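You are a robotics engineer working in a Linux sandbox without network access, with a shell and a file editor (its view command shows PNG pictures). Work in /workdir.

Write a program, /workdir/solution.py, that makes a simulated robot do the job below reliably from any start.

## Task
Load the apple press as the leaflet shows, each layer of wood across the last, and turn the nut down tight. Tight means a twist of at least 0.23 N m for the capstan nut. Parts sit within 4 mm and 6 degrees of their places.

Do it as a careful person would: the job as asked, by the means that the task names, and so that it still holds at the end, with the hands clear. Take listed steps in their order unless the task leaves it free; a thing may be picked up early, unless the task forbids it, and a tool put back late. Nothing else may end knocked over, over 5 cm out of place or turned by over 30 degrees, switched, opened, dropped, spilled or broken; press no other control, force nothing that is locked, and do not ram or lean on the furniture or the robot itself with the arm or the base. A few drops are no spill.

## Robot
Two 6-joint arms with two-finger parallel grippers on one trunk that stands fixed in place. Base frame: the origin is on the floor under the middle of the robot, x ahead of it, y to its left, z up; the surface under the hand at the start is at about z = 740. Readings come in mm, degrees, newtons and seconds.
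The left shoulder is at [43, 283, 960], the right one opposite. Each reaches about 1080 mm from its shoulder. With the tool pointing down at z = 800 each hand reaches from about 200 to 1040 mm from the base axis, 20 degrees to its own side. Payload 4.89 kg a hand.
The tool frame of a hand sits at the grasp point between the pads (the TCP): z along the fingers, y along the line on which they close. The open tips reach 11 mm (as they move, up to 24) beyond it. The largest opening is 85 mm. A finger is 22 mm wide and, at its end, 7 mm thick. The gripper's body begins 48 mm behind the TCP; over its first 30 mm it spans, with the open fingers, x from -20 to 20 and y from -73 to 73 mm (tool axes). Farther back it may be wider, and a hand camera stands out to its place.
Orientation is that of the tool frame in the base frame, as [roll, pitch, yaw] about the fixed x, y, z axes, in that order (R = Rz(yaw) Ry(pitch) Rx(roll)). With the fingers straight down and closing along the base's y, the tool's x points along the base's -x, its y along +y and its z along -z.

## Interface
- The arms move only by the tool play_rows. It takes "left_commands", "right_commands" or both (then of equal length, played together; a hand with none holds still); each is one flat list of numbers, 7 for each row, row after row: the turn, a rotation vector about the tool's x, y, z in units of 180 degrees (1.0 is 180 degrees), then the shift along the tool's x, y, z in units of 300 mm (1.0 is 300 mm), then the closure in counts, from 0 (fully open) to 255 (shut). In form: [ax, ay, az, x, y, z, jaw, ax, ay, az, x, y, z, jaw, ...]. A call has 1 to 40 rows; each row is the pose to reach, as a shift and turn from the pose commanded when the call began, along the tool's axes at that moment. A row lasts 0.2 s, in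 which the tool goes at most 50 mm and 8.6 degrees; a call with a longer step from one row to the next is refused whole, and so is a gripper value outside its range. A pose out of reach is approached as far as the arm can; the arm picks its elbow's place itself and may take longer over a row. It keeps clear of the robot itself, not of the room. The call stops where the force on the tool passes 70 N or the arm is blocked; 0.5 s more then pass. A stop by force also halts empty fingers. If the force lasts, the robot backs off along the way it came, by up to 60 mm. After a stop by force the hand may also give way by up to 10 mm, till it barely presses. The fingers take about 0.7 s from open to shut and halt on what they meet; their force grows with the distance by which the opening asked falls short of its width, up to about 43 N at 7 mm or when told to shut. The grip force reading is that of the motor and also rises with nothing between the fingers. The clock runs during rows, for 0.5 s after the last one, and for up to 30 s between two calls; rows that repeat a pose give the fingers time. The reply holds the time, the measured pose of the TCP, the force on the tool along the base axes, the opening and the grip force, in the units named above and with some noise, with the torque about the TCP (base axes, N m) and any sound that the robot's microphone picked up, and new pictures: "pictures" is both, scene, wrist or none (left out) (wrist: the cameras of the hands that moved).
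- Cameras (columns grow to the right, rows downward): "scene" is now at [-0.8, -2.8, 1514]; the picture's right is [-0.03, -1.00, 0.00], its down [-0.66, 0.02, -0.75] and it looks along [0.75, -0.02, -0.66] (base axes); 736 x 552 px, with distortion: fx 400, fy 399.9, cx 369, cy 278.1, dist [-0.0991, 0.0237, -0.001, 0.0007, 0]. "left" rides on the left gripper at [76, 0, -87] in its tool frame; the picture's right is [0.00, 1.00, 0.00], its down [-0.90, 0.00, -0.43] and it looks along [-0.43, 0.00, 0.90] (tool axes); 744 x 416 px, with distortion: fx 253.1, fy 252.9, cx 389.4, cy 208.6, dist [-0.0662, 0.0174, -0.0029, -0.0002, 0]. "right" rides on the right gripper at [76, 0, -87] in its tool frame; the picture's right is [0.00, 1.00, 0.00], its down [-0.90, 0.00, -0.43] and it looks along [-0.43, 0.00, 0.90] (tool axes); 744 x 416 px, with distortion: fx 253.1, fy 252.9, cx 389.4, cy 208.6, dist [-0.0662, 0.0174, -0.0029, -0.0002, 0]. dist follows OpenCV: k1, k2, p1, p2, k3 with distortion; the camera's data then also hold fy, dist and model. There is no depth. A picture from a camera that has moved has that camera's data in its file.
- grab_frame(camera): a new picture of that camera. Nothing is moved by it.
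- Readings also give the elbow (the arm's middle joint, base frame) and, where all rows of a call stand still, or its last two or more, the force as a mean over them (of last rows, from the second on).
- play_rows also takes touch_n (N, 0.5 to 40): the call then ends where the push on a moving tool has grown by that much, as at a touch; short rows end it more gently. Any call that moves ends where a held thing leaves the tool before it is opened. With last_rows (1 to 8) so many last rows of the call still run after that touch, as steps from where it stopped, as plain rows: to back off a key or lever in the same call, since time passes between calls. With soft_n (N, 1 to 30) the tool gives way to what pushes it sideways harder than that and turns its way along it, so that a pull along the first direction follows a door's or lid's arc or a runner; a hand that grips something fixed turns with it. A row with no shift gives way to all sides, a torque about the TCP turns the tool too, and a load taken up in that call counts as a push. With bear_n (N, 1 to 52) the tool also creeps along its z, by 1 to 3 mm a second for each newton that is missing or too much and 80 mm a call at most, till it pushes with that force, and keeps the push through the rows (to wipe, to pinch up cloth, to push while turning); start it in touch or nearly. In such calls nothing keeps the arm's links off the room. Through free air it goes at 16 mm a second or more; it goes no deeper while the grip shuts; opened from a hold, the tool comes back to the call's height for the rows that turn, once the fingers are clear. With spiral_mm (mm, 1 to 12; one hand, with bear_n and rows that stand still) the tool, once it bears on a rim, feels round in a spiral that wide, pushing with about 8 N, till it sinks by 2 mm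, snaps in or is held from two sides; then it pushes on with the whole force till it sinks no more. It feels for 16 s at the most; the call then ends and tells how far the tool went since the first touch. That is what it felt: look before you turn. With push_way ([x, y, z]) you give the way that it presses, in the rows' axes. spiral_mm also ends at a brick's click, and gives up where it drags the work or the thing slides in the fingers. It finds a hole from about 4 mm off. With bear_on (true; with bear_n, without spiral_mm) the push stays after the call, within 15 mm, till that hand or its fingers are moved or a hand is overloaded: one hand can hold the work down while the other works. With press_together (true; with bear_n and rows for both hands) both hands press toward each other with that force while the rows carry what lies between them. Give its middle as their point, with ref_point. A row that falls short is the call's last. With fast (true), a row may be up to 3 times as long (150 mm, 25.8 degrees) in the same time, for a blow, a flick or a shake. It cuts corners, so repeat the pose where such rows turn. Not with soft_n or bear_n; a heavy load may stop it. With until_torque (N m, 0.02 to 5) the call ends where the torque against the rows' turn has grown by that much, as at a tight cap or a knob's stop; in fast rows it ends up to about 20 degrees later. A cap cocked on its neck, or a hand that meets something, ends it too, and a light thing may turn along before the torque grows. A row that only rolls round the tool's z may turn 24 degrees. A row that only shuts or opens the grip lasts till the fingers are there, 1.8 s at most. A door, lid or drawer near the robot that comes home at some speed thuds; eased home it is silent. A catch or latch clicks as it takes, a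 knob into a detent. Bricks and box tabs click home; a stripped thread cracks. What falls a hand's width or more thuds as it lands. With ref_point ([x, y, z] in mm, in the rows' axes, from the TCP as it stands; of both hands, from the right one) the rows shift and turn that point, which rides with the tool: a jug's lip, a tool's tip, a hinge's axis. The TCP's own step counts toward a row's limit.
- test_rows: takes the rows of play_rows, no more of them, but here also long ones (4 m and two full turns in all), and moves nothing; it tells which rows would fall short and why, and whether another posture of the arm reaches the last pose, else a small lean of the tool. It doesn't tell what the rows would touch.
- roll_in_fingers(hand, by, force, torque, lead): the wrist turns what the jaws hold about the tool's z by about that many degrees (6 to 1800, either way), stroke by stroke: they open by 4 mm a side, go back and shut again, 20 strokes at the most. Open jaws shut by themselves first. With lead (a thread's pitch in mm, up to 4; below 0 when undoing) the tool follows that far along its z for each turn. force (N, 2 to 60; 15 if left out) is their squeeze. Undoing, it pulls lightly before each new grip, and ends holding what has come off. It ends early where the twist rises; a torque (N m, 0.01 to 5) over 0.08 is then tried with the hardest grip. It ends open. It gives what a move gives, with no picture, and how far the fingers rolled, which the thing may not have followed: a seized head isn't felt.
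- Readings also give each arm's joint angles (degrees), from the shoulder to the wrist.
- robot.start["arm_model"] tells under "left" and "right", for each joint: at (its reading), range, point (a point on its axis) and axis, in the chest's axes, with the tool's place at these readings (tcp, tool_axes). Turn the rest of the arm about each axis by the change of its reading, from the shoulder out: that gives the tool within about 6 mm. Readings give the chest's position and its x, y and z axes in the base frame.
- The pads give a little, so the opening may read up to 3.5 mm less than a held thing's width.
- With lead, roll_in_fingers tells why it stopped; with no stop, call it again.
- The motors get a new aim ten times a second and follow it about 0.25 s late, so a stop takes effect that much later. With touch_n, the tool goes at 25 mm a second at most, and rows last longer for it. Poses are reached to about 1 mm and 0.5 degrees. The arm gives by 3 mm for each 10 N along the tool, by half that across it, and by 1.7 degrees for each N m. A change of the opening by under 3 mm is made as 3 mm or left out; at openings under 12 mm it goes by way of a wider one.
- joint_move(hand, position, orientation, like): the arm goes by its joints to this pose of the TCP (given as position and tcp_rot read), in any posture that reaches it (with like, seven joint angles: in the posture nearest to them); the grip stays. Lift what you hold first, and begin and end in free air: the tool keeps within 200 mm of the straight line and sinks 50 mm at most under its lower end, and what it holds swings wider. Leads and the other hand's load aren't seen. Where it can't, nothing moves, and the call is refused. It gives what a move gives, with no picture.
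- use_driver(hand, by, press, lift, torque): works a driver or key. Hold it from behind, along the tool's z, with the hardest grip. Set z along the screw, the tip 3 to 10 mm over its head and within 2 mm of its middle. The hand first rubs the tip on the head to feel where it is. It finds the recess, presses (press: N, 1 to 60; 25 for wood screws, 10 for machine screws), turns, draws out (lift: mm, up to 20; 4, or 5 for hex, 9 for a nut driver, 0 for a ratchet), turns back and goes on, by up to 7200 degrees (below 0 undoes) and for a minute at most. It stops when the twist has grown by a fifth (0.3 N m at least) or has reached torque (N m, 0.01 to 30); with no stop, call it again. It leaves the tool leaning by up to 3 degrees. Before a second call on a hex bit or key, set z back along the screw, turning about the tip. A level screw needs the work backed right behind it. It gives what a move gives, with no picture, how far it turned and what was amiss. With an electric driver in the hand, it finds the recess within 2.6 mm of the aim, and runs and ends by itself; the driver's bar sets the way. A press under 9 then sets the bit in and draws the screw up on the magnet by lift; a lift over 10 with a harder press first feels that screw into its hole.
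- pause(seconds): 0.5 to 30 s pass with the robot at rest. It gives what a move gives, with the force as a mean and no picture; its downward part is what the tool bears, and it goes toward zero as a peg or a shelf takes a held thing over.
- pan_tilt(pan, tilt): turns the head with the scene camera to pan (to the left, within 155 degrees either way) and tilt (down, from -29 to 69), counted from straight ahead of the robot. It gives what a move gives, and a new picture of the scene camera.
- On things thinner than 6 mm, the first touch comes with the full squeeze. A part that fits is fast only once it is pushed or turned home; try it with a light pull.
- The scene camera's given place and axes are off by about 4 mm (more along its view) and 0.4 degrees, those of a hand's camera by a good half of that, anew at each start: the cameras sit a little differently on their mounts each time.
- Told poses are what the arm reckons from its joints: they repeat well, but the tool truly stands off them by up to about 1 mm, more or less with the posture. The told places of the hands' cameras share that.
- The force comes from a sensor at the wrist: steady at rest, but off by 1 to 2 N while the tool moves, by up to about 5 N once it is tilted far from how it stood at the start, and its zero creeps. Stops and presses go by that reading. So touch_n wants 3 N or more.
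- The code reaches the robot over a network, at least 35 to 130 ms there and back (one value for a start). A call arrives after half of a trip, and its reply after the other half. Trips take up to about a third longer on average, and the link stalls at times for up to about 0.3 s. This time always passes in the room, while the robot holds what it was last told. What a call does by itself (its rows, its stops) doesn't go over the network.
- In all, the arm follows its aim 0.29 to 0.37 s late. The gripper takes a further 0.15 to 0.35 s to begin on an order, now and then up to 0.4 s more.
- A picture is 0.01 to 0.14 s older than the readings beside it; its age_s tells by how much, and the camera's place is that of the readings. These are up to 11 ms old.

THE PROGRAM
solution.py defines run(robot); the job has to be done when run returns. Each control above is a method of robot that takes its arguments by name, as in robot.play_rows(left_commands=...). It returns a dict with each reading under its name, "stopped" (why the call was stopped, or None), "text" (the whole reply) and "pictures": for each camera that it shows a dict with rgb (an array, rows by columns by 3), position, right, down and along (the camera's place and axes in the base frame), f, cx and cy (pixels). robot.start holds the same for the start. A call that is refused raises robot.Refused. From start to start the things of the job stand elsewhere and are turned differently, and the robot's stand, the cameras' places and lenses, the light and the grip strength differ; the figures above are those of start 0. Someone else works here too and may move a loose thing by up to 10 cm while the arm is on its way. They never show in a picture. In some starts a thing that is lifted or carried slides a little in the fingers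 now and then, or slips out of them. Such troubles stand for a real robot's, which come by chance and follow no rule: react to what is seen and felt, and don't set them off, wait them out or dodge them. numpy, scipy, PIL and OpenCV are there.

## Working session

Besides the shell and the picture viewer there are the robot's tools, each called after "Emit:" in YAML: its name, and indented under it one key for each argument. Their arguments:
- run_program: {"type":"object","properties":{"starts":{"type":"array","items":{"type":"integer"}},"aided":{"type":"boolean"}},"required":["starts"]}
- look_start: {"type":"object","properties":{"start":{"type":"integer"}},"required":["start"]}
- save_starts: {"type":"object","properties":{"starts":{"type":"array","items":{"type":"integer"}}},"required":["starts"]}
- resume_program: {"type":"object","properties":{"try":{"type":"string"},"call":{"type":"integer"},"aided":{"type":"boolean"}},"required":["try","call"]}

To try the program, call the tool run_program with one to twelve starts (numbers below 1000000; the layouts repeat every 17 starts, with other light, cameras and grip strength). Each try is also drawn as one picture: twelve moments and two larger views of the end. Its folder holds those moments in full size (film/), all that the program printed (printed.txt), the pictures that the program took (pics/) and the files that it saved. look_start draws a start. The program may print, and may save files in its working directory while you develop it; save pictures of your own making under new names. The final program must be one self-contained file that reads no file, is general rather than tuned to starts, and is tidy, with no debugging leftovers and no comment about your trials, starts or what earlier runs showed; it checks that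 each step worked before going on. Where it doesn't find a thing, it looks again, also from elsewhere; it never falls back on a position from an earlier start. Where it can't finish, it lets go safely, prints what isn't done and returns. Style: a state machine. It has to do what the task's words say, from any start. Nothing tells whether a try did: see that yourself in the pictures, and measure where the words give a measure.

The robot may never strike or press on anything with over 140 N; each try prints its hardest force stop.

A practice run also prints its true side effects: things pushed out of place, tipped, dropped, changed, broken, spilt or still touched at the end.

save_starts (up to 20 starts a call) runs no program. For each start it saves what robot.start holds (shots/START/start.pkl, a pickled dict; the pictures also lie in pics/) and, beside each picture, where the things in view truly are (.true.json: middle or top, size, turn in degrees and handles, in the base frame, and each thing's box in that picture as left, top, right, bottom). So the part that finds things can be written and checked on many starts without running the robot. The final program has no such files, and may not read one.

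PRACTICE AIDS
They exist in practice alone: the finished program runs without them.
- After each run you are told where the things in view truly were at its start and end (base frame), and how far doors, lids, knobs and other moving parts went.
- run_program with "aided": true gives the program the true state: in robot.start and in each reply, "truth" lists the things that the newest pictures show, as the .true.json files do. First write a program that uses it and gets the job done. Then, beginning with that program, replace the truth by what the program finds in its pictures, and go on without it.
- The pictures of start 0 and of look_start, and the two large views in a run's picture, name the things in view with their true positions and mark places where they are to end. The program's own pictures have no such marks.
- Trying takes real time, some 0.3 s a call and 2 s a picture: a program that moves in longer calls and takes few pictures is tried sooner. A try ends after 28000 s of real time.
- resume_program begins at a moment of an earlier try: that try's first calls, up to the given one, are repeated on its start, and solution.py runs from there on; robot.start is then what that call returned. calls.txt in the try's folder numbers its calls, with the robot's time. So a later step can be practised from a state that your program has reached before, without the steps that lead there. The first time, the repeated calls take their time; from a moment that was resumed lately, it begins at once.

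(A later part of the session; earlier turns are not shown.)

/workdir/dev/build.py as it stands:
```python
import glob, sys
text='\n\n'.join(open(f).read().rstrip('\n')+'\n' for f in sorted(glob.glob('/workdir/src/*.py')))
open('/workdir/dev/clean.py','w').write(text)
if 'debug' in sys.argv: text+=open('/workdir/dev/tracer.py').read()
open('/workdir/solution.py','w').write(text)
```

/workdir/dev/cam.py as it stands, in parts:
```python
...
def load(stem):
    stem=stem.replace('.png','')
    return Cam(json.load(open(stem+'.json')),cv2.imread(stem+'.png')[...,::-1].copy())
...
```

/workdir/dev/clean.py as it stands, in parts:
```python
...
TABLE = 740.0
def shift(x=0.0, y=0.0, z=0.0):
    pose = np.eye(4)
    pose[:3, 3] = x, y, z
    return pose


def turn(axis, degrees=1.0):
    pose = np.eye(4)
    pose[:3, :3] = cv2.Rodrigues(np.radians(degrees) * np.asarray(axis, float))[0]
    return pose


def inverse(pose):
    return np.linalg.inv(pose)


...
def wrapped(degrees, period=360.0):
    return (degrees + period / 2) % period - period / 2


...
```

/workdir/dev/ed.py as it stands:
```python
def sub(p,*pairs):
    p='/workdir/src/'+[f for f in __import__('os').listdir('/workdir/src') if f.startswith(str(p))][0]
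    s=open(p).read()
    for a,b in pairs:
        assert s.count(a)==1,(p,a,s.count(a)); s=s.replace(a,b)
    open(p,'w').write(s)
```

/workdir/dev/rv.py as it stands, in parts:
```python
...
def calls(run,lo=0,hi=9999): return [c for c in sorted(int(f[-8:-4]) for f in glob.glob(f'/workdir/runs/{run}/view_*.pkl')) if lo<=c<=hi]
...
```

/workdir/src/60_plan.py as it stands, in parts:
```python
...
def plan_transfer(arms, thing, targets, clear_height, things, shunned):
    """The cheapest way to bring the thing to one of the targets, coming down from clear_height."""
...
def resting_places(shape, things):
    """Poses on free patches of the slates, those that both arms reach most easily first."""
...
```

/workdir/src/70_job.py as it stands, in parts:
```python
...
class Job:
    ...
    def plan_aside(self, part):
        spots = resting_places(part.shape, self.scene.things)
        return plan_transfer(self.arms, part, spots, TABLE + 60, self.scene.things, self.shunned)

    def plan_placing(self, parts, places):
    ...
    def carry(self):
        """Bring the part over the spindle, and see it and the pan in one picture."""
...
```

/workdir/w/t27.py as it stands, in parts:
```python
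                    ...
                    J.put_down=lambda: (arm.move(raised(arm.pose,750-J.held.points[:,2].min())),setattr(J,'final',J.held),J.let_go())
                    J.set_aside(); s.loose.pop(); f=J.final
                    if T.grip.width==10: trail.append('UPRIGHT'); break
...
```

```bash
cd /workdir && sed -e 's/^                    J.set_aside(); s.loose.pop()/                    print(k,idx,"held roll",arm.posture(arm.pose)[:2],arm.pose[:3].round(2).tolist(),file=sys.stderr); J.set_aside(); print("  after",arm.posture(arm.pose)[:2],J.final.pose[:3,3].round(),J.final.toppled,file=sys.stderr); s.loose.pop()/' w/t27.py > w/t27b.py; export OMP_NUM_THREADS=1 OPENBLAS_NUM_THREADS=1; python3 w/t27b.py 10 12 4 2>&1 | cut -c1-220 | head -50
```

```text
10 3 held roll (np.float64(802.7854041768795), np.float64(27.84039409055982)) [[-0.46, 0.88, 0.1, 758.82], [0.86, 0.47, -0.18, -229.99], [-0.21, 0.0, -0.98, 822.51]]
  after (np.float64(805.0957058839633), np.float64(28.041208885175234)) [ 741. -262.  776.] 1
10 3 held roll (np.float64(753.3999129905524), np.float64(28.395944408180732)) [[-0.4, 0.87, 0.28, 752.89], [0.84, 0.47, -0.27, -229.65], [-0.37, 0.13, -0.92, 823.98]]
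  after (np.float64(747.8495679928568), np.float64(28.532545402059032)) [ 738. -264.  773.] 1
10 3 held roll (np.float64(744.8526053564116), np.float64(29.302454691076537)) [[-0.35, 0.85, 0.39, 748.39], [0.86, 0.46, -0.22, -232.07], [-0.36, 0.26, -0.9, 823.9]]
  after (np.float64(737.975705162475), np.float64(29.193556791266282)) [ 736. -265.  769.] 1
10 [ 741. -262.  776.] 118 ['half1:l c11 w62', 'half1:l c9 w62', 'half1:l c9 w62', 'push', 'push'] [] 3
10 4 held roll (np.float64(556.6428723873214), np.float64(-54.45600928520867)) [[-0.66, -0.41, 0.64, 797.14], [-0.75, 0.35, -0.55, -293.15], [-0.0, -0.84, -0.54, 827.69]]
  after (np.float64(399.6904636057826), np.float64(98.32043409326702)) [ 733. -194.  750.] 0
10 [ 844. -334.  759.] -131 ['half2:r c1 w10', 'UPRIGHT'] [] 0
10 3 held roll (np.float64(404.3252007479592), np.float64(37.1723930312435)) [[-0.89, 0.24, 0.38, 648.08], [0.45, 0.48, 0.75, -143.65], [0.0, 0.84, -0.54, 827.69]]
  after (np.float64(470.30124518261323), np.float64(-47.683976124634356)) [ 729. -207.  750.] 0
10 [676. -88. 759.] -27 ['half2:r c1 w10', 'UPRIGHT'] [] 0
10 [1046. -246.  766.] -58 ['push', 'push', 'push', 'SETBACK no way is found to take the half-moon board'] [] 1
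12 3 held roll (np.float64(630.5550435180402), np.float64(116.88935643897067)) [[0.36, 0.93, -0.08, 770.41], [0.91, -0.37, -0.19, 296.53], [-0.21, 0.0, -0.98, 822.51]]
  after (np.float64(750.835740873394), np.float64(85.69652731221439)) [773. 144. 763.] 2
12 3 held roll (np.float64(461.6577174413508), np.float64(80.741464237302)) [[0.0, 0.54, 0.84, 712.42], [1.0, -0.0, -0.0, 143.78], [0.0, 0.84, -0.54, 827.69]]
  after (np.float64(430.8116493494479), np.float64(-71.05887907075692)) [761. 130. 750.] 0
12 [792. 267. 776.] -112 ['half1:l c5 w62', 'half2:l c1 w10', 'UPRIGHT'] [] 1
12 [584. 242. 749.] -97 ['half2:l c3 w10', 'SETBACK no free way for the left arm'] [] 0
12 3 held roll (np.float64(762.3706779195891), np.float64(24.81508234644939)) [[-0.95, 0.33, -0.01, 923.14], [0.16, 0.43, -0.89, 100.89], [-0.28, -0.84, -0.46, 828.83]]
  after (np.float64(416.3410465345647), np.float64(91.59807433016061)) [764. 144. 750.] 0
12 [895.  42. 759.] 143 ['half2:l c5 w10', 'UPRIGHT'] [] 0
12 4 held roll (np.float64(667.7230837826207), np.float64(-27.240901040285316)) [[-0.97, -0.26, 0.0, 773.81], [-0.26, 0.97, 0.0, 126.86], [-0.0, 0.0, -1.0, 820.63]]
  after (np.float64(760.219692505415), np.float64(79.8012428983021)) [751. 144. 763.] 2
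12 4 held roll (np.float64(442.61593027698495), np.float64(80.31448975514371)) [[0.0, 0.54, 0.84, 690.48], [1.0, -0.0, -0.0, 143.79], [0.0, 0.84, -0.54, 827.69]]
  after (np.float64(409.4901268296441), np.float64(-71.20372697583255)) [739. 130. 750.] 0
12 [750. 153. 776.] 15 ['half1:l c4 w62', 'half2:l c1 w10', 'UPRIGHT'] [] 2
4 3 held roll (np.float64(447.36296838129), np.float64(17.27417851947548)) [[-0.99, 0.15, 0.0, 609.57], [0.15, 0.99, -0.0, 368.74], [-0.0, 0.0, -1.0, 820.63]]
  after (np.float64(572.4496765876493), np.float64(-69.47060616014002)) [595. 264. 763.] 2
4 3 held roll (np.float64(713.3156741203508), np.float64(-17.3058907345073)) [[-0.34, -0.47, 0.82, 538.49], [-0.93, 0.27, -0.23, 290.86], [-0.11, -0.84, -0.53, 828.63]]
  after (np.float64(544.24996117849), np.float64(105.95485075735951)) [587. 208. 750.] 0
4 [621. 336. 776.] 171 ['half1:l c4 w62', 'half2:r c5 w10', 'UPRIGHT'] [] 2
4 4 held roll (np.float64(409.8025378405798), np.float64(43.84390840074448)) [[-0.44, 0.38, 0.82, 582.65], [0.87, 0.38, 0.3, 127.44], [-0.2, 0.84, -0.5, 828.95]]
  after (np.float64(260.2918400544929), np.float64(-80.41501368183393)) [587. 181. 750.] 0
4 [634. 167. 759.] -44 ['half2:l c3 w10', 'UPRIGHT'] [] 0
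4 3 held roll (np.float64(640.5844994160171), np.float64(71.12861377035647)) [[-0.69, 0.39, -0.61, 621.57], [0.72, 0.37, -0.58, 284.08], [-0.0, -0.84, -0.54, 827.69]]
  after (np.float64(240.32405799552558), np.float64(114.4022088912988)) [587. 181. 750.] 0
4 [577. 241. 759.] 134 ['half2:l c1 w10', 'UPRIGHT'] ['UNREACH', 'UNREACH'] 0
4 4 held roll (np.float64(627.7129688372396), np.float64(1.538782173022799)) [[-0.99, 0.14, 0.0, 758.76], [0.14, 0.99, -0.0, 203.17], [-0.0, 0.0, -1.0, 820.63]]
  after (np.float64(627.523281642008), np.float64(107.60018262526557)) [639. 220. 763.] 2
4 4 held roll (np.float64(737.9081997829608), np.float64(-6.379736518316699)) [[-0.5, -0.47, 0.73, 586.27], [-0.87, 0.27, -0.42, 250.72], [-0.0, -0.84, -0.54, 827.69]]
  after (np.float64(514.3609340804775), np.float64(100.67895496168893)) [587. 208. 750.] 0
4 [747. 236. 776.] -8 ['half1:l c4 w62', 'half2:r c5 w10', 'UPRIGHT'] [] 2
Counter({'UPRIGHT': 9, 'SETBACK': 2, 'push': 1})
```

```bash
cd /workdir && PYTHONPATH=dev python3 - <<'E'
from ed import sub
sub(70,('''        spots = resting_places(part.shape, self.scene.things)
        return plan_transfer(self.arms, part, spots, TABLE + 60, self.scene.things, self.shunned)
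''','''        things = self.scene.things
        spots = resting_places(part.shape, [thing for thing in things if thing is not part])
        return plan_transfer(self.arms, part, spots, TABLE + 60, things, self.shunned)
'''))
E
awk 'length>100 {print FILENAME": "FNR": "$0}' src/*.py; python3 dev/build.py debug; echo none > dev/mode.txt; export OMP_NUM_THREADS=1 OPENBLAS_NUM_THREADS=1; python3 w/t27.py 0 1 2 3 4 5 6 7 8 > w/o1.txt 2>&1 & python3 w/t27.py 9 10 11 12 13 14 15 16 | grep -v "UPRIGHT'\] \[\]"; wait; grep -v "UPRIGHT'\] \[\]" w/o1.txt;  python3 dev/plantest.py 0 10 > w/o1.txt & python3 dev/droptest.py 3 7; wait; cat w/o1.txt; python3 w/t22.py 023_start50 023_start45; df -h /workdir | tail -1
```

```text
9 [1036.  -22.  766.] 37 ['push', 'SETBACK no way is found to take the half-moon board'] [] 0
10 [1046. -246.  766.] -58 ['push', 'push', 'push', 'SETBACK no way is found to take the half-moon board'] [] 1
12 [584. 242. 749.] -97 ['half2:l c3 w10', 'SETBACK no free way for the left arm'] [] 0
13 [1083.  147.  766.] 113 ['SETBACK no way is found to take the half-moon board'] [] 0
15 [1048.  216.  766.] 124 ['push', 'push', 'SETBACK no way is found to take the half-moon board'] [] 1
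16 [985.  52. 766.] 70 ['push', 'push', 'SETBACK no way is found to take the half-moon board'] [] 1
Counter({'UPRIGHT': 26, 'SETBACK': 6})
4 [577. 241. 759.] 134 ['half2:l c1 w10', 'UPRIGHT'] ['UNREACH', 'UNREACH'] 0
4 [747. 236. 776.] -8 ['half1:l c4 w62', 'half2:l c2 w10', 'lookout', 'UPRIGHT'] ['UNREACH', 'UNREACH'] 2
6 [992.  96. 766.] -47 ['SETBACK no way is found to take the half-moon board'] [] 0
Counter({'UPRIGHT': 35, 'SETBACK': 1})
3 nut T [ 747. -217.  780.] ['none', 'FREE28', 't20', 'APPR20v'] [] 6
Counter({(1, 'APPR'): 14, (2, 'APPR'): 1})
0 bag:l7(18,12)g7 bag:r6(18,12)g7 cage:l5(0,17)g3 half:l7(12,16)g5 half:l8(12,16)g5 bloc:r6(12,16)g10 bloc:r6(12,16)g10 beam:r4(0,16)g12 wash:r7(0,14)g16 nut:r7(22,16)g11 strokes 8 rows 1708 28
10 bag:l7(18,12)g7 bag:r6(18,12)g7 cage:r5(0,17)g3 half:r7(12,16)g5 half:r7(12,16)g5 bloc:l6(12,16)g10 bloc:l7(0,16)g9 beam:l5(0,16)g12 wash:l7(0,14)g16 nut:l3(0,16)g10 strokes 9 rows 1772 27
023_start50 left 9 scatter 0.66 const (-0.8+0.2j) turning (-0.5-0.2j) rest 0.42
023_start50 right 27 scatter 0.50 const (-1.3+0.3j) turning (0.1+0.4j) rest 0.23
/dev/vda        252G  3.8G   78G   5% /
```

Emit:
run_program:
  starts: [51,52,53,54,55,56]
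  aided: true

```text
start 51: the program ran to its end; ended at 873 s after 400 calls; force stops 0; side effects: none; picture: runs/025_start51/film.png
truly, at the start (base frame, mm): apple press pan middle [729.0, -40.0, 840.0], turned -94.0 degrees; slatted cage middle [826.0, 389.0, 790.0], turned -90.0 degrees; pomace bag middle [650.0, 188.0, 766.0], turned -90.0 degrees; pomace bag middle [805.0, -390.0, 766.0], turned -90.0 degrees; half-moon board middle [575.0, 357.0, 762.0], turned -135.0 degrees; press block middle [810.0, -210.0, 761.0], turned -90.0 degrees; half-moon board middle [812.0, 201.0, 763.0], turned 175.0 degrees; press block middle [810.0, -270.0, 761.0], turned -90.0 degrees; cross beam middle [705.0, -250.0, 760.0], turned -90.0 degrees; iron washer middle [698.0, -353.0, 753.0], turned 48.0 degrees; capstan nut middle [559.0, -361.0, 755.0], turned 114.0 degrees; block board middle [730.0, -320.0, 749.0], turned -90.0 degrees; cage board middle [728.0, 260.0, 745.0], turned -90.0 degrees
truly, at the end (base frame, mm): apple press pan middle [729.0, -40.0, 840.0], turned -94.0 degrees; slatted cage middle [729.0, -40.0, 822.0], turned 152.0 degrees; pomace bag middle [728.0, -39.0, 796.0], turned -153.0 degrees; pomace bag middle [729.0, -43.0, 829.0], turned -94.0 degrees; half-moon board middle [761.0, -42.0, 859.0], turned -94.0 degrees; press block middle [727.0, -70.0, 883.0], turned -94.0 degrees; half-moon board middle [697.0, -38.0, 859.0], turned 87.0 degrees; press block middle [731.0, -11.0, 883.0], turned -93.0 degrees; cross beam middle [729.0, -41.0, 904.0], turned -93.0 degrees; iron washer middle [730.0, -41.0, 917.0], turned 75.0 degrees; capstan nut middle [729.0, -40.0, 936.0], turned -143.0 degrees
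The bag is in its place.
The bag is in its place.
The cage is in its place.
The half-moon board is in its place.
The half-moon board is in its place.
grasp: the block is not between the fingers
The block is in its place.
The block is in its place.
The beam is in its place.
The washer is in its place.
The nut is in its place.
The nut is tight, at 0.36 N m.
The press is loaded and tight.

start 52: the program ran to its end; ended at 861 s after 403 calls; force stops 0; side effects: none; picture: runs/025_start52/film.png
truly, at the start (base frame, mm): apple press pan middle [813.0, -37.0, 840.0], turned 86.0 degrees; slatted cage middle [860.0, 366.0, 792.0], turned -86.0 degrees; pomace bag middle [709.0, 185.0, 766.0], turned -88.0 degrees; pomace bag middle [807.0, -391.0, 766.0], turned -172.0 degrees; half-moon board middle [641.0, 348.0, 763.0], turned 174.0 degrees; press block middle [860.0, -210.0, 761.0], turned -90.0 degrees; half-moon board middle [935.0, 212.0, 762.0], turned 158.0 degrees; press block middle [836.0, -274.0, 761.0], turned 83.0 degrees; cross beam middle [755.0, -250.0, 760.0], turned -90.0 degrees; iron washer middle [693.0, -351.0, 753.0], turned 127.0 degrees; capstan nut middle [680.0, -250.0, 765.0], turned -90.0 degrees; block board middle [780.0, -320.0, 749.0], turned -90.0 degrees; cage board middle [783.0, 259.0, 745.0], turned -88.0 degrees; apple press leaflet middle [1078.0, -400.0, 873.0], turned -92.0 degrees
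truly, at the end (base frame, mm): apple press pan middle [813.0, -37.0, 840.0], turned 86.0 degrees; slatted cage middle [813.0, -37.0, 822.0], turned -62.0 degrees; pomace bag middle [814.0, -37.0, 829.0], turned -154.0 degrees; pomace bag middle [814.0, -39.0, 796.0], turned -154.0 degrees; half-moon board middle [846.0, -39.0, 859.0], turned -95.0 degrees; press block middle [815.0, -8.0, 883.0], turned -94.0 degrees; half-moon board middle [781.0, -34.0, 859.0], turned 86.0 degrees; press block middle [811.0, -67.0, 883.0], turned 85.0 degrees; cross beam middle [813.0, -36.0, 904.0], turned -94.0 degrees; iron washer middle [813.0, -37.0, 917.0], turned 113.0 degrees; capstan nut middle [813.0, -37.0, 936.0], turned 173.0 degrees
The bag is in its place.
The bag is in its place.
The cage is in its place.
The half-moon board is in its place.
The half-moon board is in its place.
The block is in its place.
The block is in its place.
The beam is in its place.
The washer is in its place.
The nut is in its place.
The nut is tight, at 0.38 N m.
The press is loaded and tight.

start 53: the program ran to its end; ended at 866 s after 406 calls; force stops 0; side effects: none; picture: runs/025_start53/film.png
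truly, at the start (base frame, mm): apple press pan middle [773.0, -162.0, 840.0], turned -93.0 degrees; slatted cage middle [776.0, 223.0, 792.0], turned 9.0 degrees; pomace bag middle [653.0, 38.0, 766.0], turned -90.0 degrees; pomace bag middle [807.0, -570.0, 766.0], turned 23.0 degrees; half-moon board middle [617.0, 183.0, 763.0], turned -86.0 degrees; press block middle [810.0, -360.0, 761.0], turned -90.0 degrees; half-moon board middle [806.0, 19.0, 763.0], turned 180.0 degrees; press block middle [810.0, -420.0, 761.0], turned -90.0 degrees; cross beam middle [649.0, -365.0, 760.0], turned -72.0 degrees; iron washer middle [642.0, -464.0, 753.0], turned -159.0 degrees; capstan nut middle [545.0, -553.0, 755.0], turned -126.0 degrees; block board middle [730.0, -470.0, 749.0], turned -90.0 degrees; cage board middle [730.0, 110.0, 745.0], turned -90.0 degrees
truly, at the end (base frame, mm): apple press pan middle [773.0, -162.0, 840.0], turned -93.0 degrees; slatted cage middle [772.0, -163.0, 822.0], turned 38.0 degrees; pomace bag middle [772.0, -165.0, 829.0], turned 27.0 degrees; pomace bag middle [770.0, -162.0, 796.0], turned -93.0 degrees; half-moon board middle [740.0, -162.0, 859.0], turned 88.0 degrees; press block middle [773.0, -134.0, 883.0], turned -93.0 degrees; half-moon board middle [805.0, -165.0, 859.0], turned -93.0 degrees; press block middle [770.0, -192.0, 883.0], turned -93.0 degrees; cross beam middle [773.0, -163.0, 904.0], turned 87.0 degrees; iron washer middle [772.0, -161.0, 917.0], turned 108.0 degrees; capstan nut middle [773.0, -162.0, 936.0], turned 38.0 degrees
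The bag is in its place.
The bag is in its place.
The cage is in its place.
The half-moon board is in its place.
The half-moon board is in its place.
The block is in its place.
The block is in its place.
The beam is in its place.
The washer is in its place.
The nut is in its place.
The nut is tight, at 0.32 N m.
The press is loaded and tight.

start 54: the program ran to its end; ended at 916 s after 425 calls; force stops 0; side effects: none; picture: runs/025_start54/film.png
truly, at the start (base frame, mm): apple press pan middle [781.0, -94.0, 840.0], turned 179.0 degrees; slatted cage middle [904.0, 334.0, 789.0], turned -101.0 degrees; pomace bag middle [701.0, 132.0, 766.0], turned -89.0 degrees; pomace bag middle [855.0, -440.0, 766.0], turned -90.0 degrees; half-moon board middle [633.0, 295.0, 763.0], turned -40.0 degrees; press block middle [860.0, -260.0, 761.0], turned -90.0 degrees; half-moon board middle [939.0, 133.0, 761.0], turned -174.0 degrees; press block middle [860.0, -320.0, 761.0], turned -90.0 degrees; cross beam middle [698.0, -366.0, 760.0], turned -166.0 degrees; iron washer middle [720.0, -454.0, 759.0], turned 39.0 degrees; capstan nut middle [677.0, -249.0, 765.0], turned -7.0 degrees; block board middle [780.0, -370.0, 749.0], turned -90.0 degrees; cage board middle [776.0, 206.0, 745.0], turned -89.0 degrees
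truly, at the end (base frame, mm): apple press pan middle [781.0, -94.0, 840.0], turned 179.0 degrees; slatted cage middle [781.0, -94.0, 822.0], turned -148.0 degrees; pomace bag middle [781.0, -94.0, 829.0], turned 178.0 degrees; pomace bag middle [779.0, -96.0, 796.0], turned -61.0 degrees; half-moon board middle [781.0, -61.0, 859.0], turned 0.0 degrees; press block middle [811.0, -94.0, 883.0], turned 0.0 degrees; half-moon board middle [780.0, -127.0, 859.0], turned -180.0 degrees; press block middle [751.0, -95.0, 883.0], turned 0.0 degrees; cross beam middle [780.0, -95.0, 904.0], turned -180.0 degrees; iron washer middle [780.0, -94.0, 917.0], turned 78.0 degrees; capstan nut middle [781.0, -94.0, 936.0], turned -94.0 degrees
The bag is in its place.
The bag is in its place.
The cage is in its place.
The half-moon board is in its place.
The half-moon board is in its place.
The block is in its place.
The block is in its place.
The beam is in its place.
The washer is in its place.
The nut is in its place.
The nut is tight, at 0.39 N m.
The press is loaded and tight.

start 55: the program ran to its end; ended at 891 s after 397 calls; force stops 0; side effects: none; picture: runs/025_start55/film.png
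truly, at the start (base frame, mm): apple press pan middle [602.0, -36.0, 840.0], turned -82.0 degrees; slatted cage middle [738.0, 366.0, 791.0], turned -79.0 degrees; pomace bag middle [553.0, 188.0, 766.0], turned -90.0 degrees; pomace bag middle [705.0, -390.0, 766.0], turned -90.0 degrees; half-moon board middle [538.0, 332.0, 763.0], turned -90.0 degrees; press block middle [794.0, -194.0, 751.0], turned -1.0 degrees; half-moon board middle [743.0, 161.0, 763.0], turned -12.0 degrees; press block middle [710.0, -270.0, 761.0], turned -90.0 degrees; cross beam middle [605.0, -250.0, 760.0], turned -90.0 degrees; iron washer middle [522.0, -448.0, 753.0], turned -48.0 degrees; capstan nut middle [516.0, -309.0, 765.0], turned 47.0 degrees; cage board middle [630.0, 260.0, 745.0], turned -90.0 degrees; block board middle [630.0, -320.0, 749.0], turned -90.0 degrees
truly, at the end (base frame, mm): apple press pan middle [602.0, -36.0, 840.0], turned -83.0 degrees; slatted cage middle [602.0, -36.0, 822.0], turned -66.0 degrees; pomace bag middle [600.0, -35.0, 829.0], turned -143.0 degrees; pomace bag middle [604.0, -37.0, 796.0], turned -144.0 degrees; half-moon board middle [634.0, -31.0, 859.0], turned -83.0 degrees; press block middle [599.0, -6.0, 883.0], turned 98.0 degrees; half-moon board middle [570.0, -40.0, 859.0], turned 97.0 degrees; press block middle [606.0, -66.0, 883.0], turned -83.0 degrees; cross beam middle [602.0, -36.0, 904.0], turned -82.0 degrees; iron washer middle [602.0, -36.0, 917.0], turned 106.0 degrees; capstan nut middle [602.0, -36.0, 936.0], turned 45.0 degrees
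The bag is in its place.
The bag is in its place.
The cage is in its place.
The half-moon board is in its place.
The half-moon board is in its place.
The block is in its place.
The block is in its place.
The beam is in its place.
The washer is in its place.
The nut is in its place.
The nut is tight, at 0.41 N m.
The press is loaded and tight.

start 56: the program ran to its end; ended at 919 s after 409 calls; force stops 0; side effects: none; picture: runs/025_start56/film.png
truly, at the start (base frame, mm): apple press pan middle [756.0, -65.0, 840.0], turned 94.0 degrees; slatted cage middle [826.0, 322.0, 792.0], turned 54.0 degrees; pomace bag middle [703.0, 138.0, 766.0], turned -90.0 degrees; pomace bag middle [844.0, -480.0, 766.0], turned -28.0 degrees; half-moon board middle [656.0, 299.0, 763.0], turned -84.0 degrees; press block middle [862.0, -259.0, 761.0], turned -90.0 degrees; half-moon board middle [856.0, 119.0, 763.0], turned 180.0 degrees; press block middle [880.0, -316.0, 761.0], turned -102.0 degrees; cross beam middle [756.0, -298.0, 760.0], turned -90.0 degrees; iron washer middle [702.0, -468.0, 758.0], turned 154.0 degrees; capstan nut middle [665.0, -333.0, 765.0], turned 115.0 degrees; block board middle [781.0, -368.0, 749.0], turned -90.0 degrees; cage board middle [780.0, 210.0, 745.0], turned -90.0 degrees
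truly, at the end (base frame, mm): apple press pan middle [756.0, -65.0, 840.0], turned 94.0 degrees; slatted cage middle [757.0, -65.0, 822.0], turned 127.0 degrees; pomace bag middle [756.0, -63.0, 829.0], turned 152.0 degrees; pomace bag middle [756.0, -67.0, 796.0], turned -26.0 degrees; half-moon board middle [788.0, -62.0, 859.0], turned -86.0 degrees; press block middle [757.0, -94.0, 883.0], turned -86.0 degrees; half-moon board middle [723.0, -66.0, 859.0], turned 94.0 degrees; press block middle [755.0, -34.0, 883.0], turned -86.0 degrees; cross beam middle [756.0, -65.0, 904.0], turned -86.0 degrees; iron washer middle [756.0, -65.0, 917.0], turned -32.0 degrees; capstan nut middle [756.0, -65.0, 936.0], turned -95.0 degrees
The bag is in its place.
The bag is in its place.
The cage is in its place.
The half-moon board is in its place.
The half-moon board is in its place.
The block is in its place.
The block is in its place.
The beam is in its place.
The washer is in its place.
The nut is in its place.
The nut is tight, at 0.36 N m.
The press is loaded and tight.
```

```bash
cd /workdir && cat w/t18.py; cat w/t20.py; export OMP_NUM_THREADS=1; python3 w/t20.py 025_start51 025_start52 025_start53 025_start54 025_start55 025_start56 023_start50 | cut -c1-260; grep -n -B12 -A6 "not between" runs/025_start51/log.txt | cut -c1-220
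```

```text
import sys; sys.path.insert(0,'/workdir/dev')
from rv import *
def truth_after(run,c):
    c=calls(run,c+1)[0]; return pickle.load(open(f'/workdir/runs/{run}/view_{c:04d}.pkl','rb'))['truth']
for run in sys.argv[1:]:
    L=log(run); last=None; out=[]; push=None; state=None
    for l in L:
        m=re.match(r'\s+#(\d+) t\d+ play.*? [lr] (\[.*?\])',l)
        if m: last=np.array(eval(m.group(2)))
        m=re.match(r'\s+push bag \w+ cost \S+ (\[.*?\]) -> (\[.*?\])',l)
        if m: push=np.array(eval(m.group(1)))
        m=re.match(r'== (\w+) at call (\d+)',l)
        if not m: continue
        if m.group(1)=='RELEASE': tool=last
        if m.group(1)=='CHECK':
            T=truth_after(run,int(m.group(2))); pan=[t for t in T if 'pan' in t['name']][0]['centre']
            if any('cage' in t['name'] and 'board' not in t['name'] and math.dist(t['centre'][:2],pan[:2])<20 for t in T): break
            b=max([t for t in T if 'bag' in t['name']],key=lambda t:t['centre'][2])
            u=unit(((push if state=='CENTRE' else tool)-pan)[:2]); d=np.subtract(b['centre'],pan)[:2]
            out.append('%s z%d out %.1f lat %.1f yaw %d t%d'%(state[:3],b['centre'][2],d@u,u[0]*d[1]-u[1]*d[0],b['yaw'],b['tilt']))
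        state=m.group(1)
    print(run,' | '.join(out))
import sys; sys.path.insert(0,'/workdir/dev')
from rv import *
def truth_after(run,c):
    c=calls(run,c+1)[0]; return pickle.load(open(f'/workdir/runs/{run}/view_{c:04d}.pkl','rb'))['truth']
for run in sys.argv[1:]:
    L=log(run); state=None; end=None; before=None
    for l in L:
        m=re.match(r"\s+#(\d+) t\d+ play.*?'touch_n': 12.*? [lr] (\[.*?\]) (\[.*?\]) w\S+ F(\[.*?\])",l)
        if m and state=='CENTRE':
            end=shift(*eval(m.group(2))); end[:3,:3]=Rotation.from_euler('xyz',eval(m.group(3)),True).as_matrix(); F=eval(m.group(4))
        m=re.match(r'\s+push bag \w+ cost \S+ (\[.*?\]) -> (\[.*?\])',l)
        if m: a,b_=np.array(eval(m.group(1))),np.array(eval(m.group(2)))
        m=re.match(r'== (\w+) at call (\d+)',l)
        if not m: continue
        if m.group(1)=='CHECK':
            T=truth_after(run,int(m.group(2))); pan=[t for t in T if 'pan' in t['name']][0]['centre']
            if any('cage' in t['name'] and 'board' not in t['name'] and math.dist(t['centre'][:2],pan[:2])<20 for t in T): break
            b=max([t for t in T if 'bag' in t['name']],key=lambda t:t['centre'][2])
            if state=='CENTRE' and end is not None:
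                tip=(end@shift(z=fingertip(0)))[:3,3]; u=unit((a-b_)[:2]); d=(tip-b['centre'])[:2]
                rel=wrapped(math.degrees(math.atan2(u[1],u[0]))-b['yaw'],60)
                mv=np.subtract(b['centre'],before['centre'])[:2]
                print(run,'z%d'%b['centre'][2],'tip-bag along %.1f lat %.1f'%(d@u,u[0]*d[1]-u[1]*d[0]),'tip-pan %.1f'%((tip-pan)[:2]@u),'tipz %.1f'%(tip[2]-b['centre'][2]),'rel %.0f'%rel,'moved %.1f planned %.1f'%(-mv@u,np.linalg.norm(a-b_)-8),'lean %.0f'%(180-tilt_of(end)),'F %.1f'%np.linalg.norm(F[:2]))
                end=None
            before=b
        state=m.group(1)
025_start52 z829 tip-bag along 72.5 lat 0.7 tip-pan 72.1 tipz -2.1 rel 30 moved 8.9 planned 8.0 lean 18 F 0.1
025_start53 z829 tip-bag along 71.5 lat 0.2 tip-pan 74.7 tipz -3.1 rel -9 moved 1.0 planned 3.7 lean 18 F 3.5
025_start54 z829 tip-bag along 71.7 lat -1.7 tip-pan 72.7 tipz -2.0 rel -26 moved 7.0 planned 8.6 lean 18 F 1.4
025_start55 z796 tip-bag along 73.1 lat 1.2 tip-pan 72.1 tipz -2.7 rel -30 moved 3.0 planned 2.6 lean 18 F 0.3
025_start55 z829 tip-bag along 69.9 lat 0.9 tip-pan 72.8 tipz -1.8 rel -17 moved 2.8 planned 4.9 lean 18 F 3.1
025_start55 z829 tip-bag along 70.6 lat 0.8 tip-pan 72.7 tipz -2.4 rel 17 moved 1.0 planned 3.1 lean 18 F 1.2
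025_start56 z829 tip-bag along 71.7 lat -0.2 tip-pan 72.9 tipz -2.8 rel -15 moved 2.9 planned 5.4 lean 18 F 4.0
025_start56 z829 tip-bag along 70.8 lat 0.8 tip-pan 72.0 tipz -2.7 rel -16 moved 0.0 planned 2.5 lean 18 F 3.1
023_start50 z796 tip-bag along 71.0 lat 0.8 tip-pan 73.1 tipz -4.2 rel 14 moved 0.0 planned 2.7 lean 18 F 1.2
023_start50 z796 tip-bag along 71.7 lat 0.2 tip-pan 73.8 tipz -3.4 rel 18 moved 0.0 planned 2.7 lean 18 F 1.2
023_start50 z829 tip-bag along 72.1 lat -2.0 tip-pan 70.7 tipz -2.0 rel 23 moved 4.2 planned 2.2 lean 18 F 1.7
300-    fit[measure] block n1 m0.82 moved [0.5, 0.3, 0.0] [808.8, -271.2, 750.0] yaw 0.2 tilt 0.0 | ERR [-1.2, -1.2, 0.0] dyaw 0.2 true tilt 0
301-    fit[refit] beam n1 m0.75 moved [-0.2, 0.2, -0.4] [705.2, -251.0, 750.0] yaw 90.0 tilt 5.7 | ERR [-0.8, -1.0, -0.1] dyaw -0.0 true tilt 0
302-    fit[refit] block n1 m0.82 moved [-0.3, -0.1, 0.3] [808.6, -271.4, 750.6] yaw 0.1 tilt 0.6 | ERR [-1.5, -1.3, 0.6] dyaw 0.1 true tilt 0
303-    fit[refit] block n1 m0.79 moved [-0.7, -0.4, -0.9] [808.6, -211.5, 750.6] yaw 179.9 tilt 1.1 | ERR [-1.5, -1.3, 0.6] dyaw -0.1 true tilt 0
304-    fit[refit] washer n1 m0.71 moved [-0.7, 0.2, -0.3] [696.2, -354.0, 750.1] yaw 0.0 tilt 2.4 | ERR [-1.9, -0.9, 0.6] dyaw 0.0 true tilt 0
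305-    fit[measure] block n4 m0.78 moved [-0.1, -0.0, -0.0] [808.9, -271.3, 750.3] yaw -0.0 tilt 0.6 | ERR [-1.2, -1.3, 0.3] dyaw -0.0 true tilt 0
306-    fit[measure] block n4 m0.78 moved [-0.1, 0.1, 0.2] [808.8, -271.2, 750.2] yaw -0.0 tilt 0.0 | ERR [-1.2, -1.2, 0.2] dyaw -0.0 true tilt 0
307-== GRASP at call 151
308-  #152 t349 play 2  r [770.5, -271.7, 829.1] [-179.9, 12.0, 179.8] w38.0 F[1.2, 0.1, -0.1] T[0.01, 0.19, -0.02]
309-  #153 t350 play 3  r [770.5, -271.7, 829.1] [-179.9, 12.0, 179.8] w38.0 F[0.8, 0.11, -0.06] T[0.0, 0.16, -0.02]
310-  #154 t352 play 9 {'touch_n': 5.0} r [780.0, -270.7, 786.4] [-179.9, 12.0, -179.7] w38.0 F[0.4, 0.1, 0.0] T[0.0, 0.07, -0.03]
311-  #155 t354 play 3  r [779.9, -270.8, 786.4] [-179.9, 12.0, -179.7] w0.0 F[0.23, 0.2, 0.04] T[-0.01, 0.07, -0.03]
312:** SETBACK the block is not between the fingers
313-== RECOVER at call 155
314-  #156 t356 play 3  r [779.9, -270.8, 786.4] [-179.9, 12.0, -179.7] w6.0 F[0.26, 0.15, 0.03] T[0.02, 0.06, -0.01]
315-  #157 t358 play 7  r [772.9, -271.1, 816.8] [-179.9, 11.9, -179.7] w6.0 F[1.0, 0.4, -0.7] T[-0.03, 0.15, -0.04]
316-  #158 t360 play 6  r [773.0, -271.1, 891.8] [-179.9, 12.0, -179.7] w6.0 F[0.7, 0.3, -0.2] T[0.0, 0.12, -0.04]
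317-== SEARCH at call 158
318-  #159 t362 play 4  r [774.4, -270.2, 1003.9] [-179.9, 0.4, 179.9] w85.2 F[0.7, 0.2, 0.3] T[-0.02, 0.13, -0.01]
```

```bash
cd /workdir && export OMP_NUM_THREADS=1; python3 w/t20.py 020_start4? 020_start50 2>/dev/null | cut -c1-200; cd runs; python3 ../w/t20.py 020_start4? 020_start50 019_start* | cut -c1-150; cd ..; cat > dev/final.py <<'E'
"""final misfits by the truth in the last saved view"""
import sys; sys.path.insert(0,'/workdir/dev')
from rv import *
for run in sys.argv[1:]:
    run=os.path.basename(run); T=pickle.load(open(f'/workdir/runs/{run}/view_{calls(run)[-1]:04d}.pkl','rb'))['truth']
    pan=[t for t in T if 'pan' in t['name']][0]; F=inverse(shift(*pan['centre'])@turn(Z,pan['yaw'])); out=[]
    for t in sorted(T,key=lambda t:t['centre'][2]):
        x,y,_=carry(F,np.array([t['centre']],float))[0]; n=t['name']; dy=wrapped(t['yaw']-pan['yaw'],180)
        if math.hypot(x,y)>100 or t is pan: continue
        if 'half' in n: y=abs(y)-32
        elif 'block' in n: x=abs(x)-30
        elif 'beam' not in n: dy=0
        out.append(f"{n.split()[-1][:3]} {math.hypot(x,y):.1f}"+(f"/{abs(dy):.0f}" if dy else '')+(f" t{t['tilt']}" if t['tilt'] else ''))
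    print(run,' '.join(out))
E
python3 dev/final.py runs/025* runs/023_start50 runs/020_start4*
```

```text
020_start40 z829 tip-bag along 86.2 lat -3.2 tip-pan 72.3 tipz -4.1 rel 5 moved 21.1 planned 5.3 lean 18 F 2.6
020_start40 z829 tip-bag along 72.0 lat 2.5 tip-pan 71.7 tipz -2.5 rel 22 moved 4.4 planned 4.8 lean 18 F 0.8
020_start42 z829 tip-bag along 69.9 lat -1.1 tip-pan 72.1 tipz -4.3 rel 16 moved 3.2 planned 5.8 lean 18 F 1.6
020_start42 z829 tip-bag along 71.7 lat -1.0 tip-pan 71.7 tipz -3.2 rel 24 moved 2.2 planned 2.2 lean 18 F 3.5
020_start44 z829 tip-bag along 70.5 lat 1.6 tip-pan 73.3 tipz -3.5 rel 12 moved 7.3 planned 9.5 lean 18 F 1.9
020_start47 z829 tip-bag along 72.6 lat 0.3 tip-pan 71.2 tipz -1.9 rel -29 moved 11.2 planned 10.0 lean 18 F 2.2
020_start49 z796 tip-bag along 71.3 lat 1.1 tip-pan 71.3 tipz -2.4 rel 9 moved 2.2 planned 2.2 lean 18 F 2.7
020_start49 z829 tip-bag along 71.8 lat 0.4 tip-pan 73.5 tipz -3.2 rel 29 moved 8.6 planned 10.2 lean 18 F 4.0
020_start50 z829 tip-bag along 77.2 lat -12.1 tip-pan 69.9 tipz -2.7 rel -0 moved 16.4 planned 8.4 lean 18 F 1.4
020_start50 z829 tip-bag along 69.9 lat 2.4 tip-pan 74.4 tipz -1.7 rel -15 moved 5.4 planned 10.2 lean 18 F 4.5
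020_start50 z829 tip-bag along 73.1 lat 1.1 tip-pan 73.9 tipz -2.7 rel -17 moved 4.2 planned 4.9 lean 8 F 3.6
020_start50 z829 tip-bag along 72.5 lat -0.6 tip-pan 75.1 tipz -2.5 rel 2 moved 2.0 planned 4.4 lean 18 F 3.7
020_start50 z829 tip-bag along 71.9 lat 1.4 tip-pan 73.5 tipz -2.7 rel -6 moved 1.9 planned 3.9 lean 18 F 3.5
020_start50 z829 tip-bag along 70.4 lat 0.8 tip-pan 72.2 tipz -2.5 rel -18 moved 2.2 planned 3.4 lean 18 F 4.4
019_start35 z796 tip-bag along 70.8 lat -0.9 tip-pan 71.8 tipz -3.5 rel 19 moved 1.2 planned 2.3 lean 18 F 1.4
019_start35 z829 tip-bag along 72.3 lat -1.4 tip-pan 69.2 tipz -1.8 rel 1 moved 6.0 planned 2.6 lean 18 F 5.0
019_start35 z829 tip-bag along 72.4 lat 1.5 tip-pan 72.4 tipz -3.3 rel -5 moved 3.1 planned 3.5 lean 18 F 2.1
019_start36 z829 tip-bag along 72.3 lat 1.9 tip-pan 71.9 tipz -3.0 rel 27 moved 3.6 planned 3.8 lean 18 F 2.9
019_start37 z829 tip-bag along 71.7 lat 0.5 tip-pan 71.7 tipz -2.7 rel 10 moved 4.4 planned 3.3 lean 18 F 3.0
019_start39 z829 tip-bag along 73.2 lat -0.7 tip-pan 69.6 tipz -3.4 rel 26 moved 14.4 planned 10.3 lean 18 F 2.0
019_start39 z829 tip-bag along 69.9 lat 1.1 tip-pan 71.3 tipz -4.3 rel -22 moved 2.2 planned 3.0 lean 18 F 4.2
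019_start41 z796 tip-bag along 72.6 lat 1.6 tip-pan 73.5 tipz -2.2 rel 29 moved 2.2 planned 2.4 lean 18 F 1.6
019_start41 z829 tip-bag along 72.8 lat -0.1 tip-pan 69.8 tipz -1.6 rel -0 moved 6.0 planned 4.0 lean 18 F 2.8
019_start47 z829 tip-bag along 73.7 lat -13.9 tip-pan 69.2 tipz -2.0 rel 13 moved 13.5 planned 8.9 lean 18 F 0.3
019_start47 z829 tip-bag along 72.4 lat 0.2 tip-pan 68.9 tipz -3.0 rel -1 moved 17.7 planned 13.0 lean 18 F 3.2Traceback (most recent call last):
  File "/workdir/dev/final.py", line 8, in <module>
    x,y,_=carry(F,np.array([t['centre']],float))[0]; n=t['name']; dy=wrapped(t['yaw']-pan['yaw'],180)
                                                                             ~^^^^^^^
KeyError: 'yaw'
```

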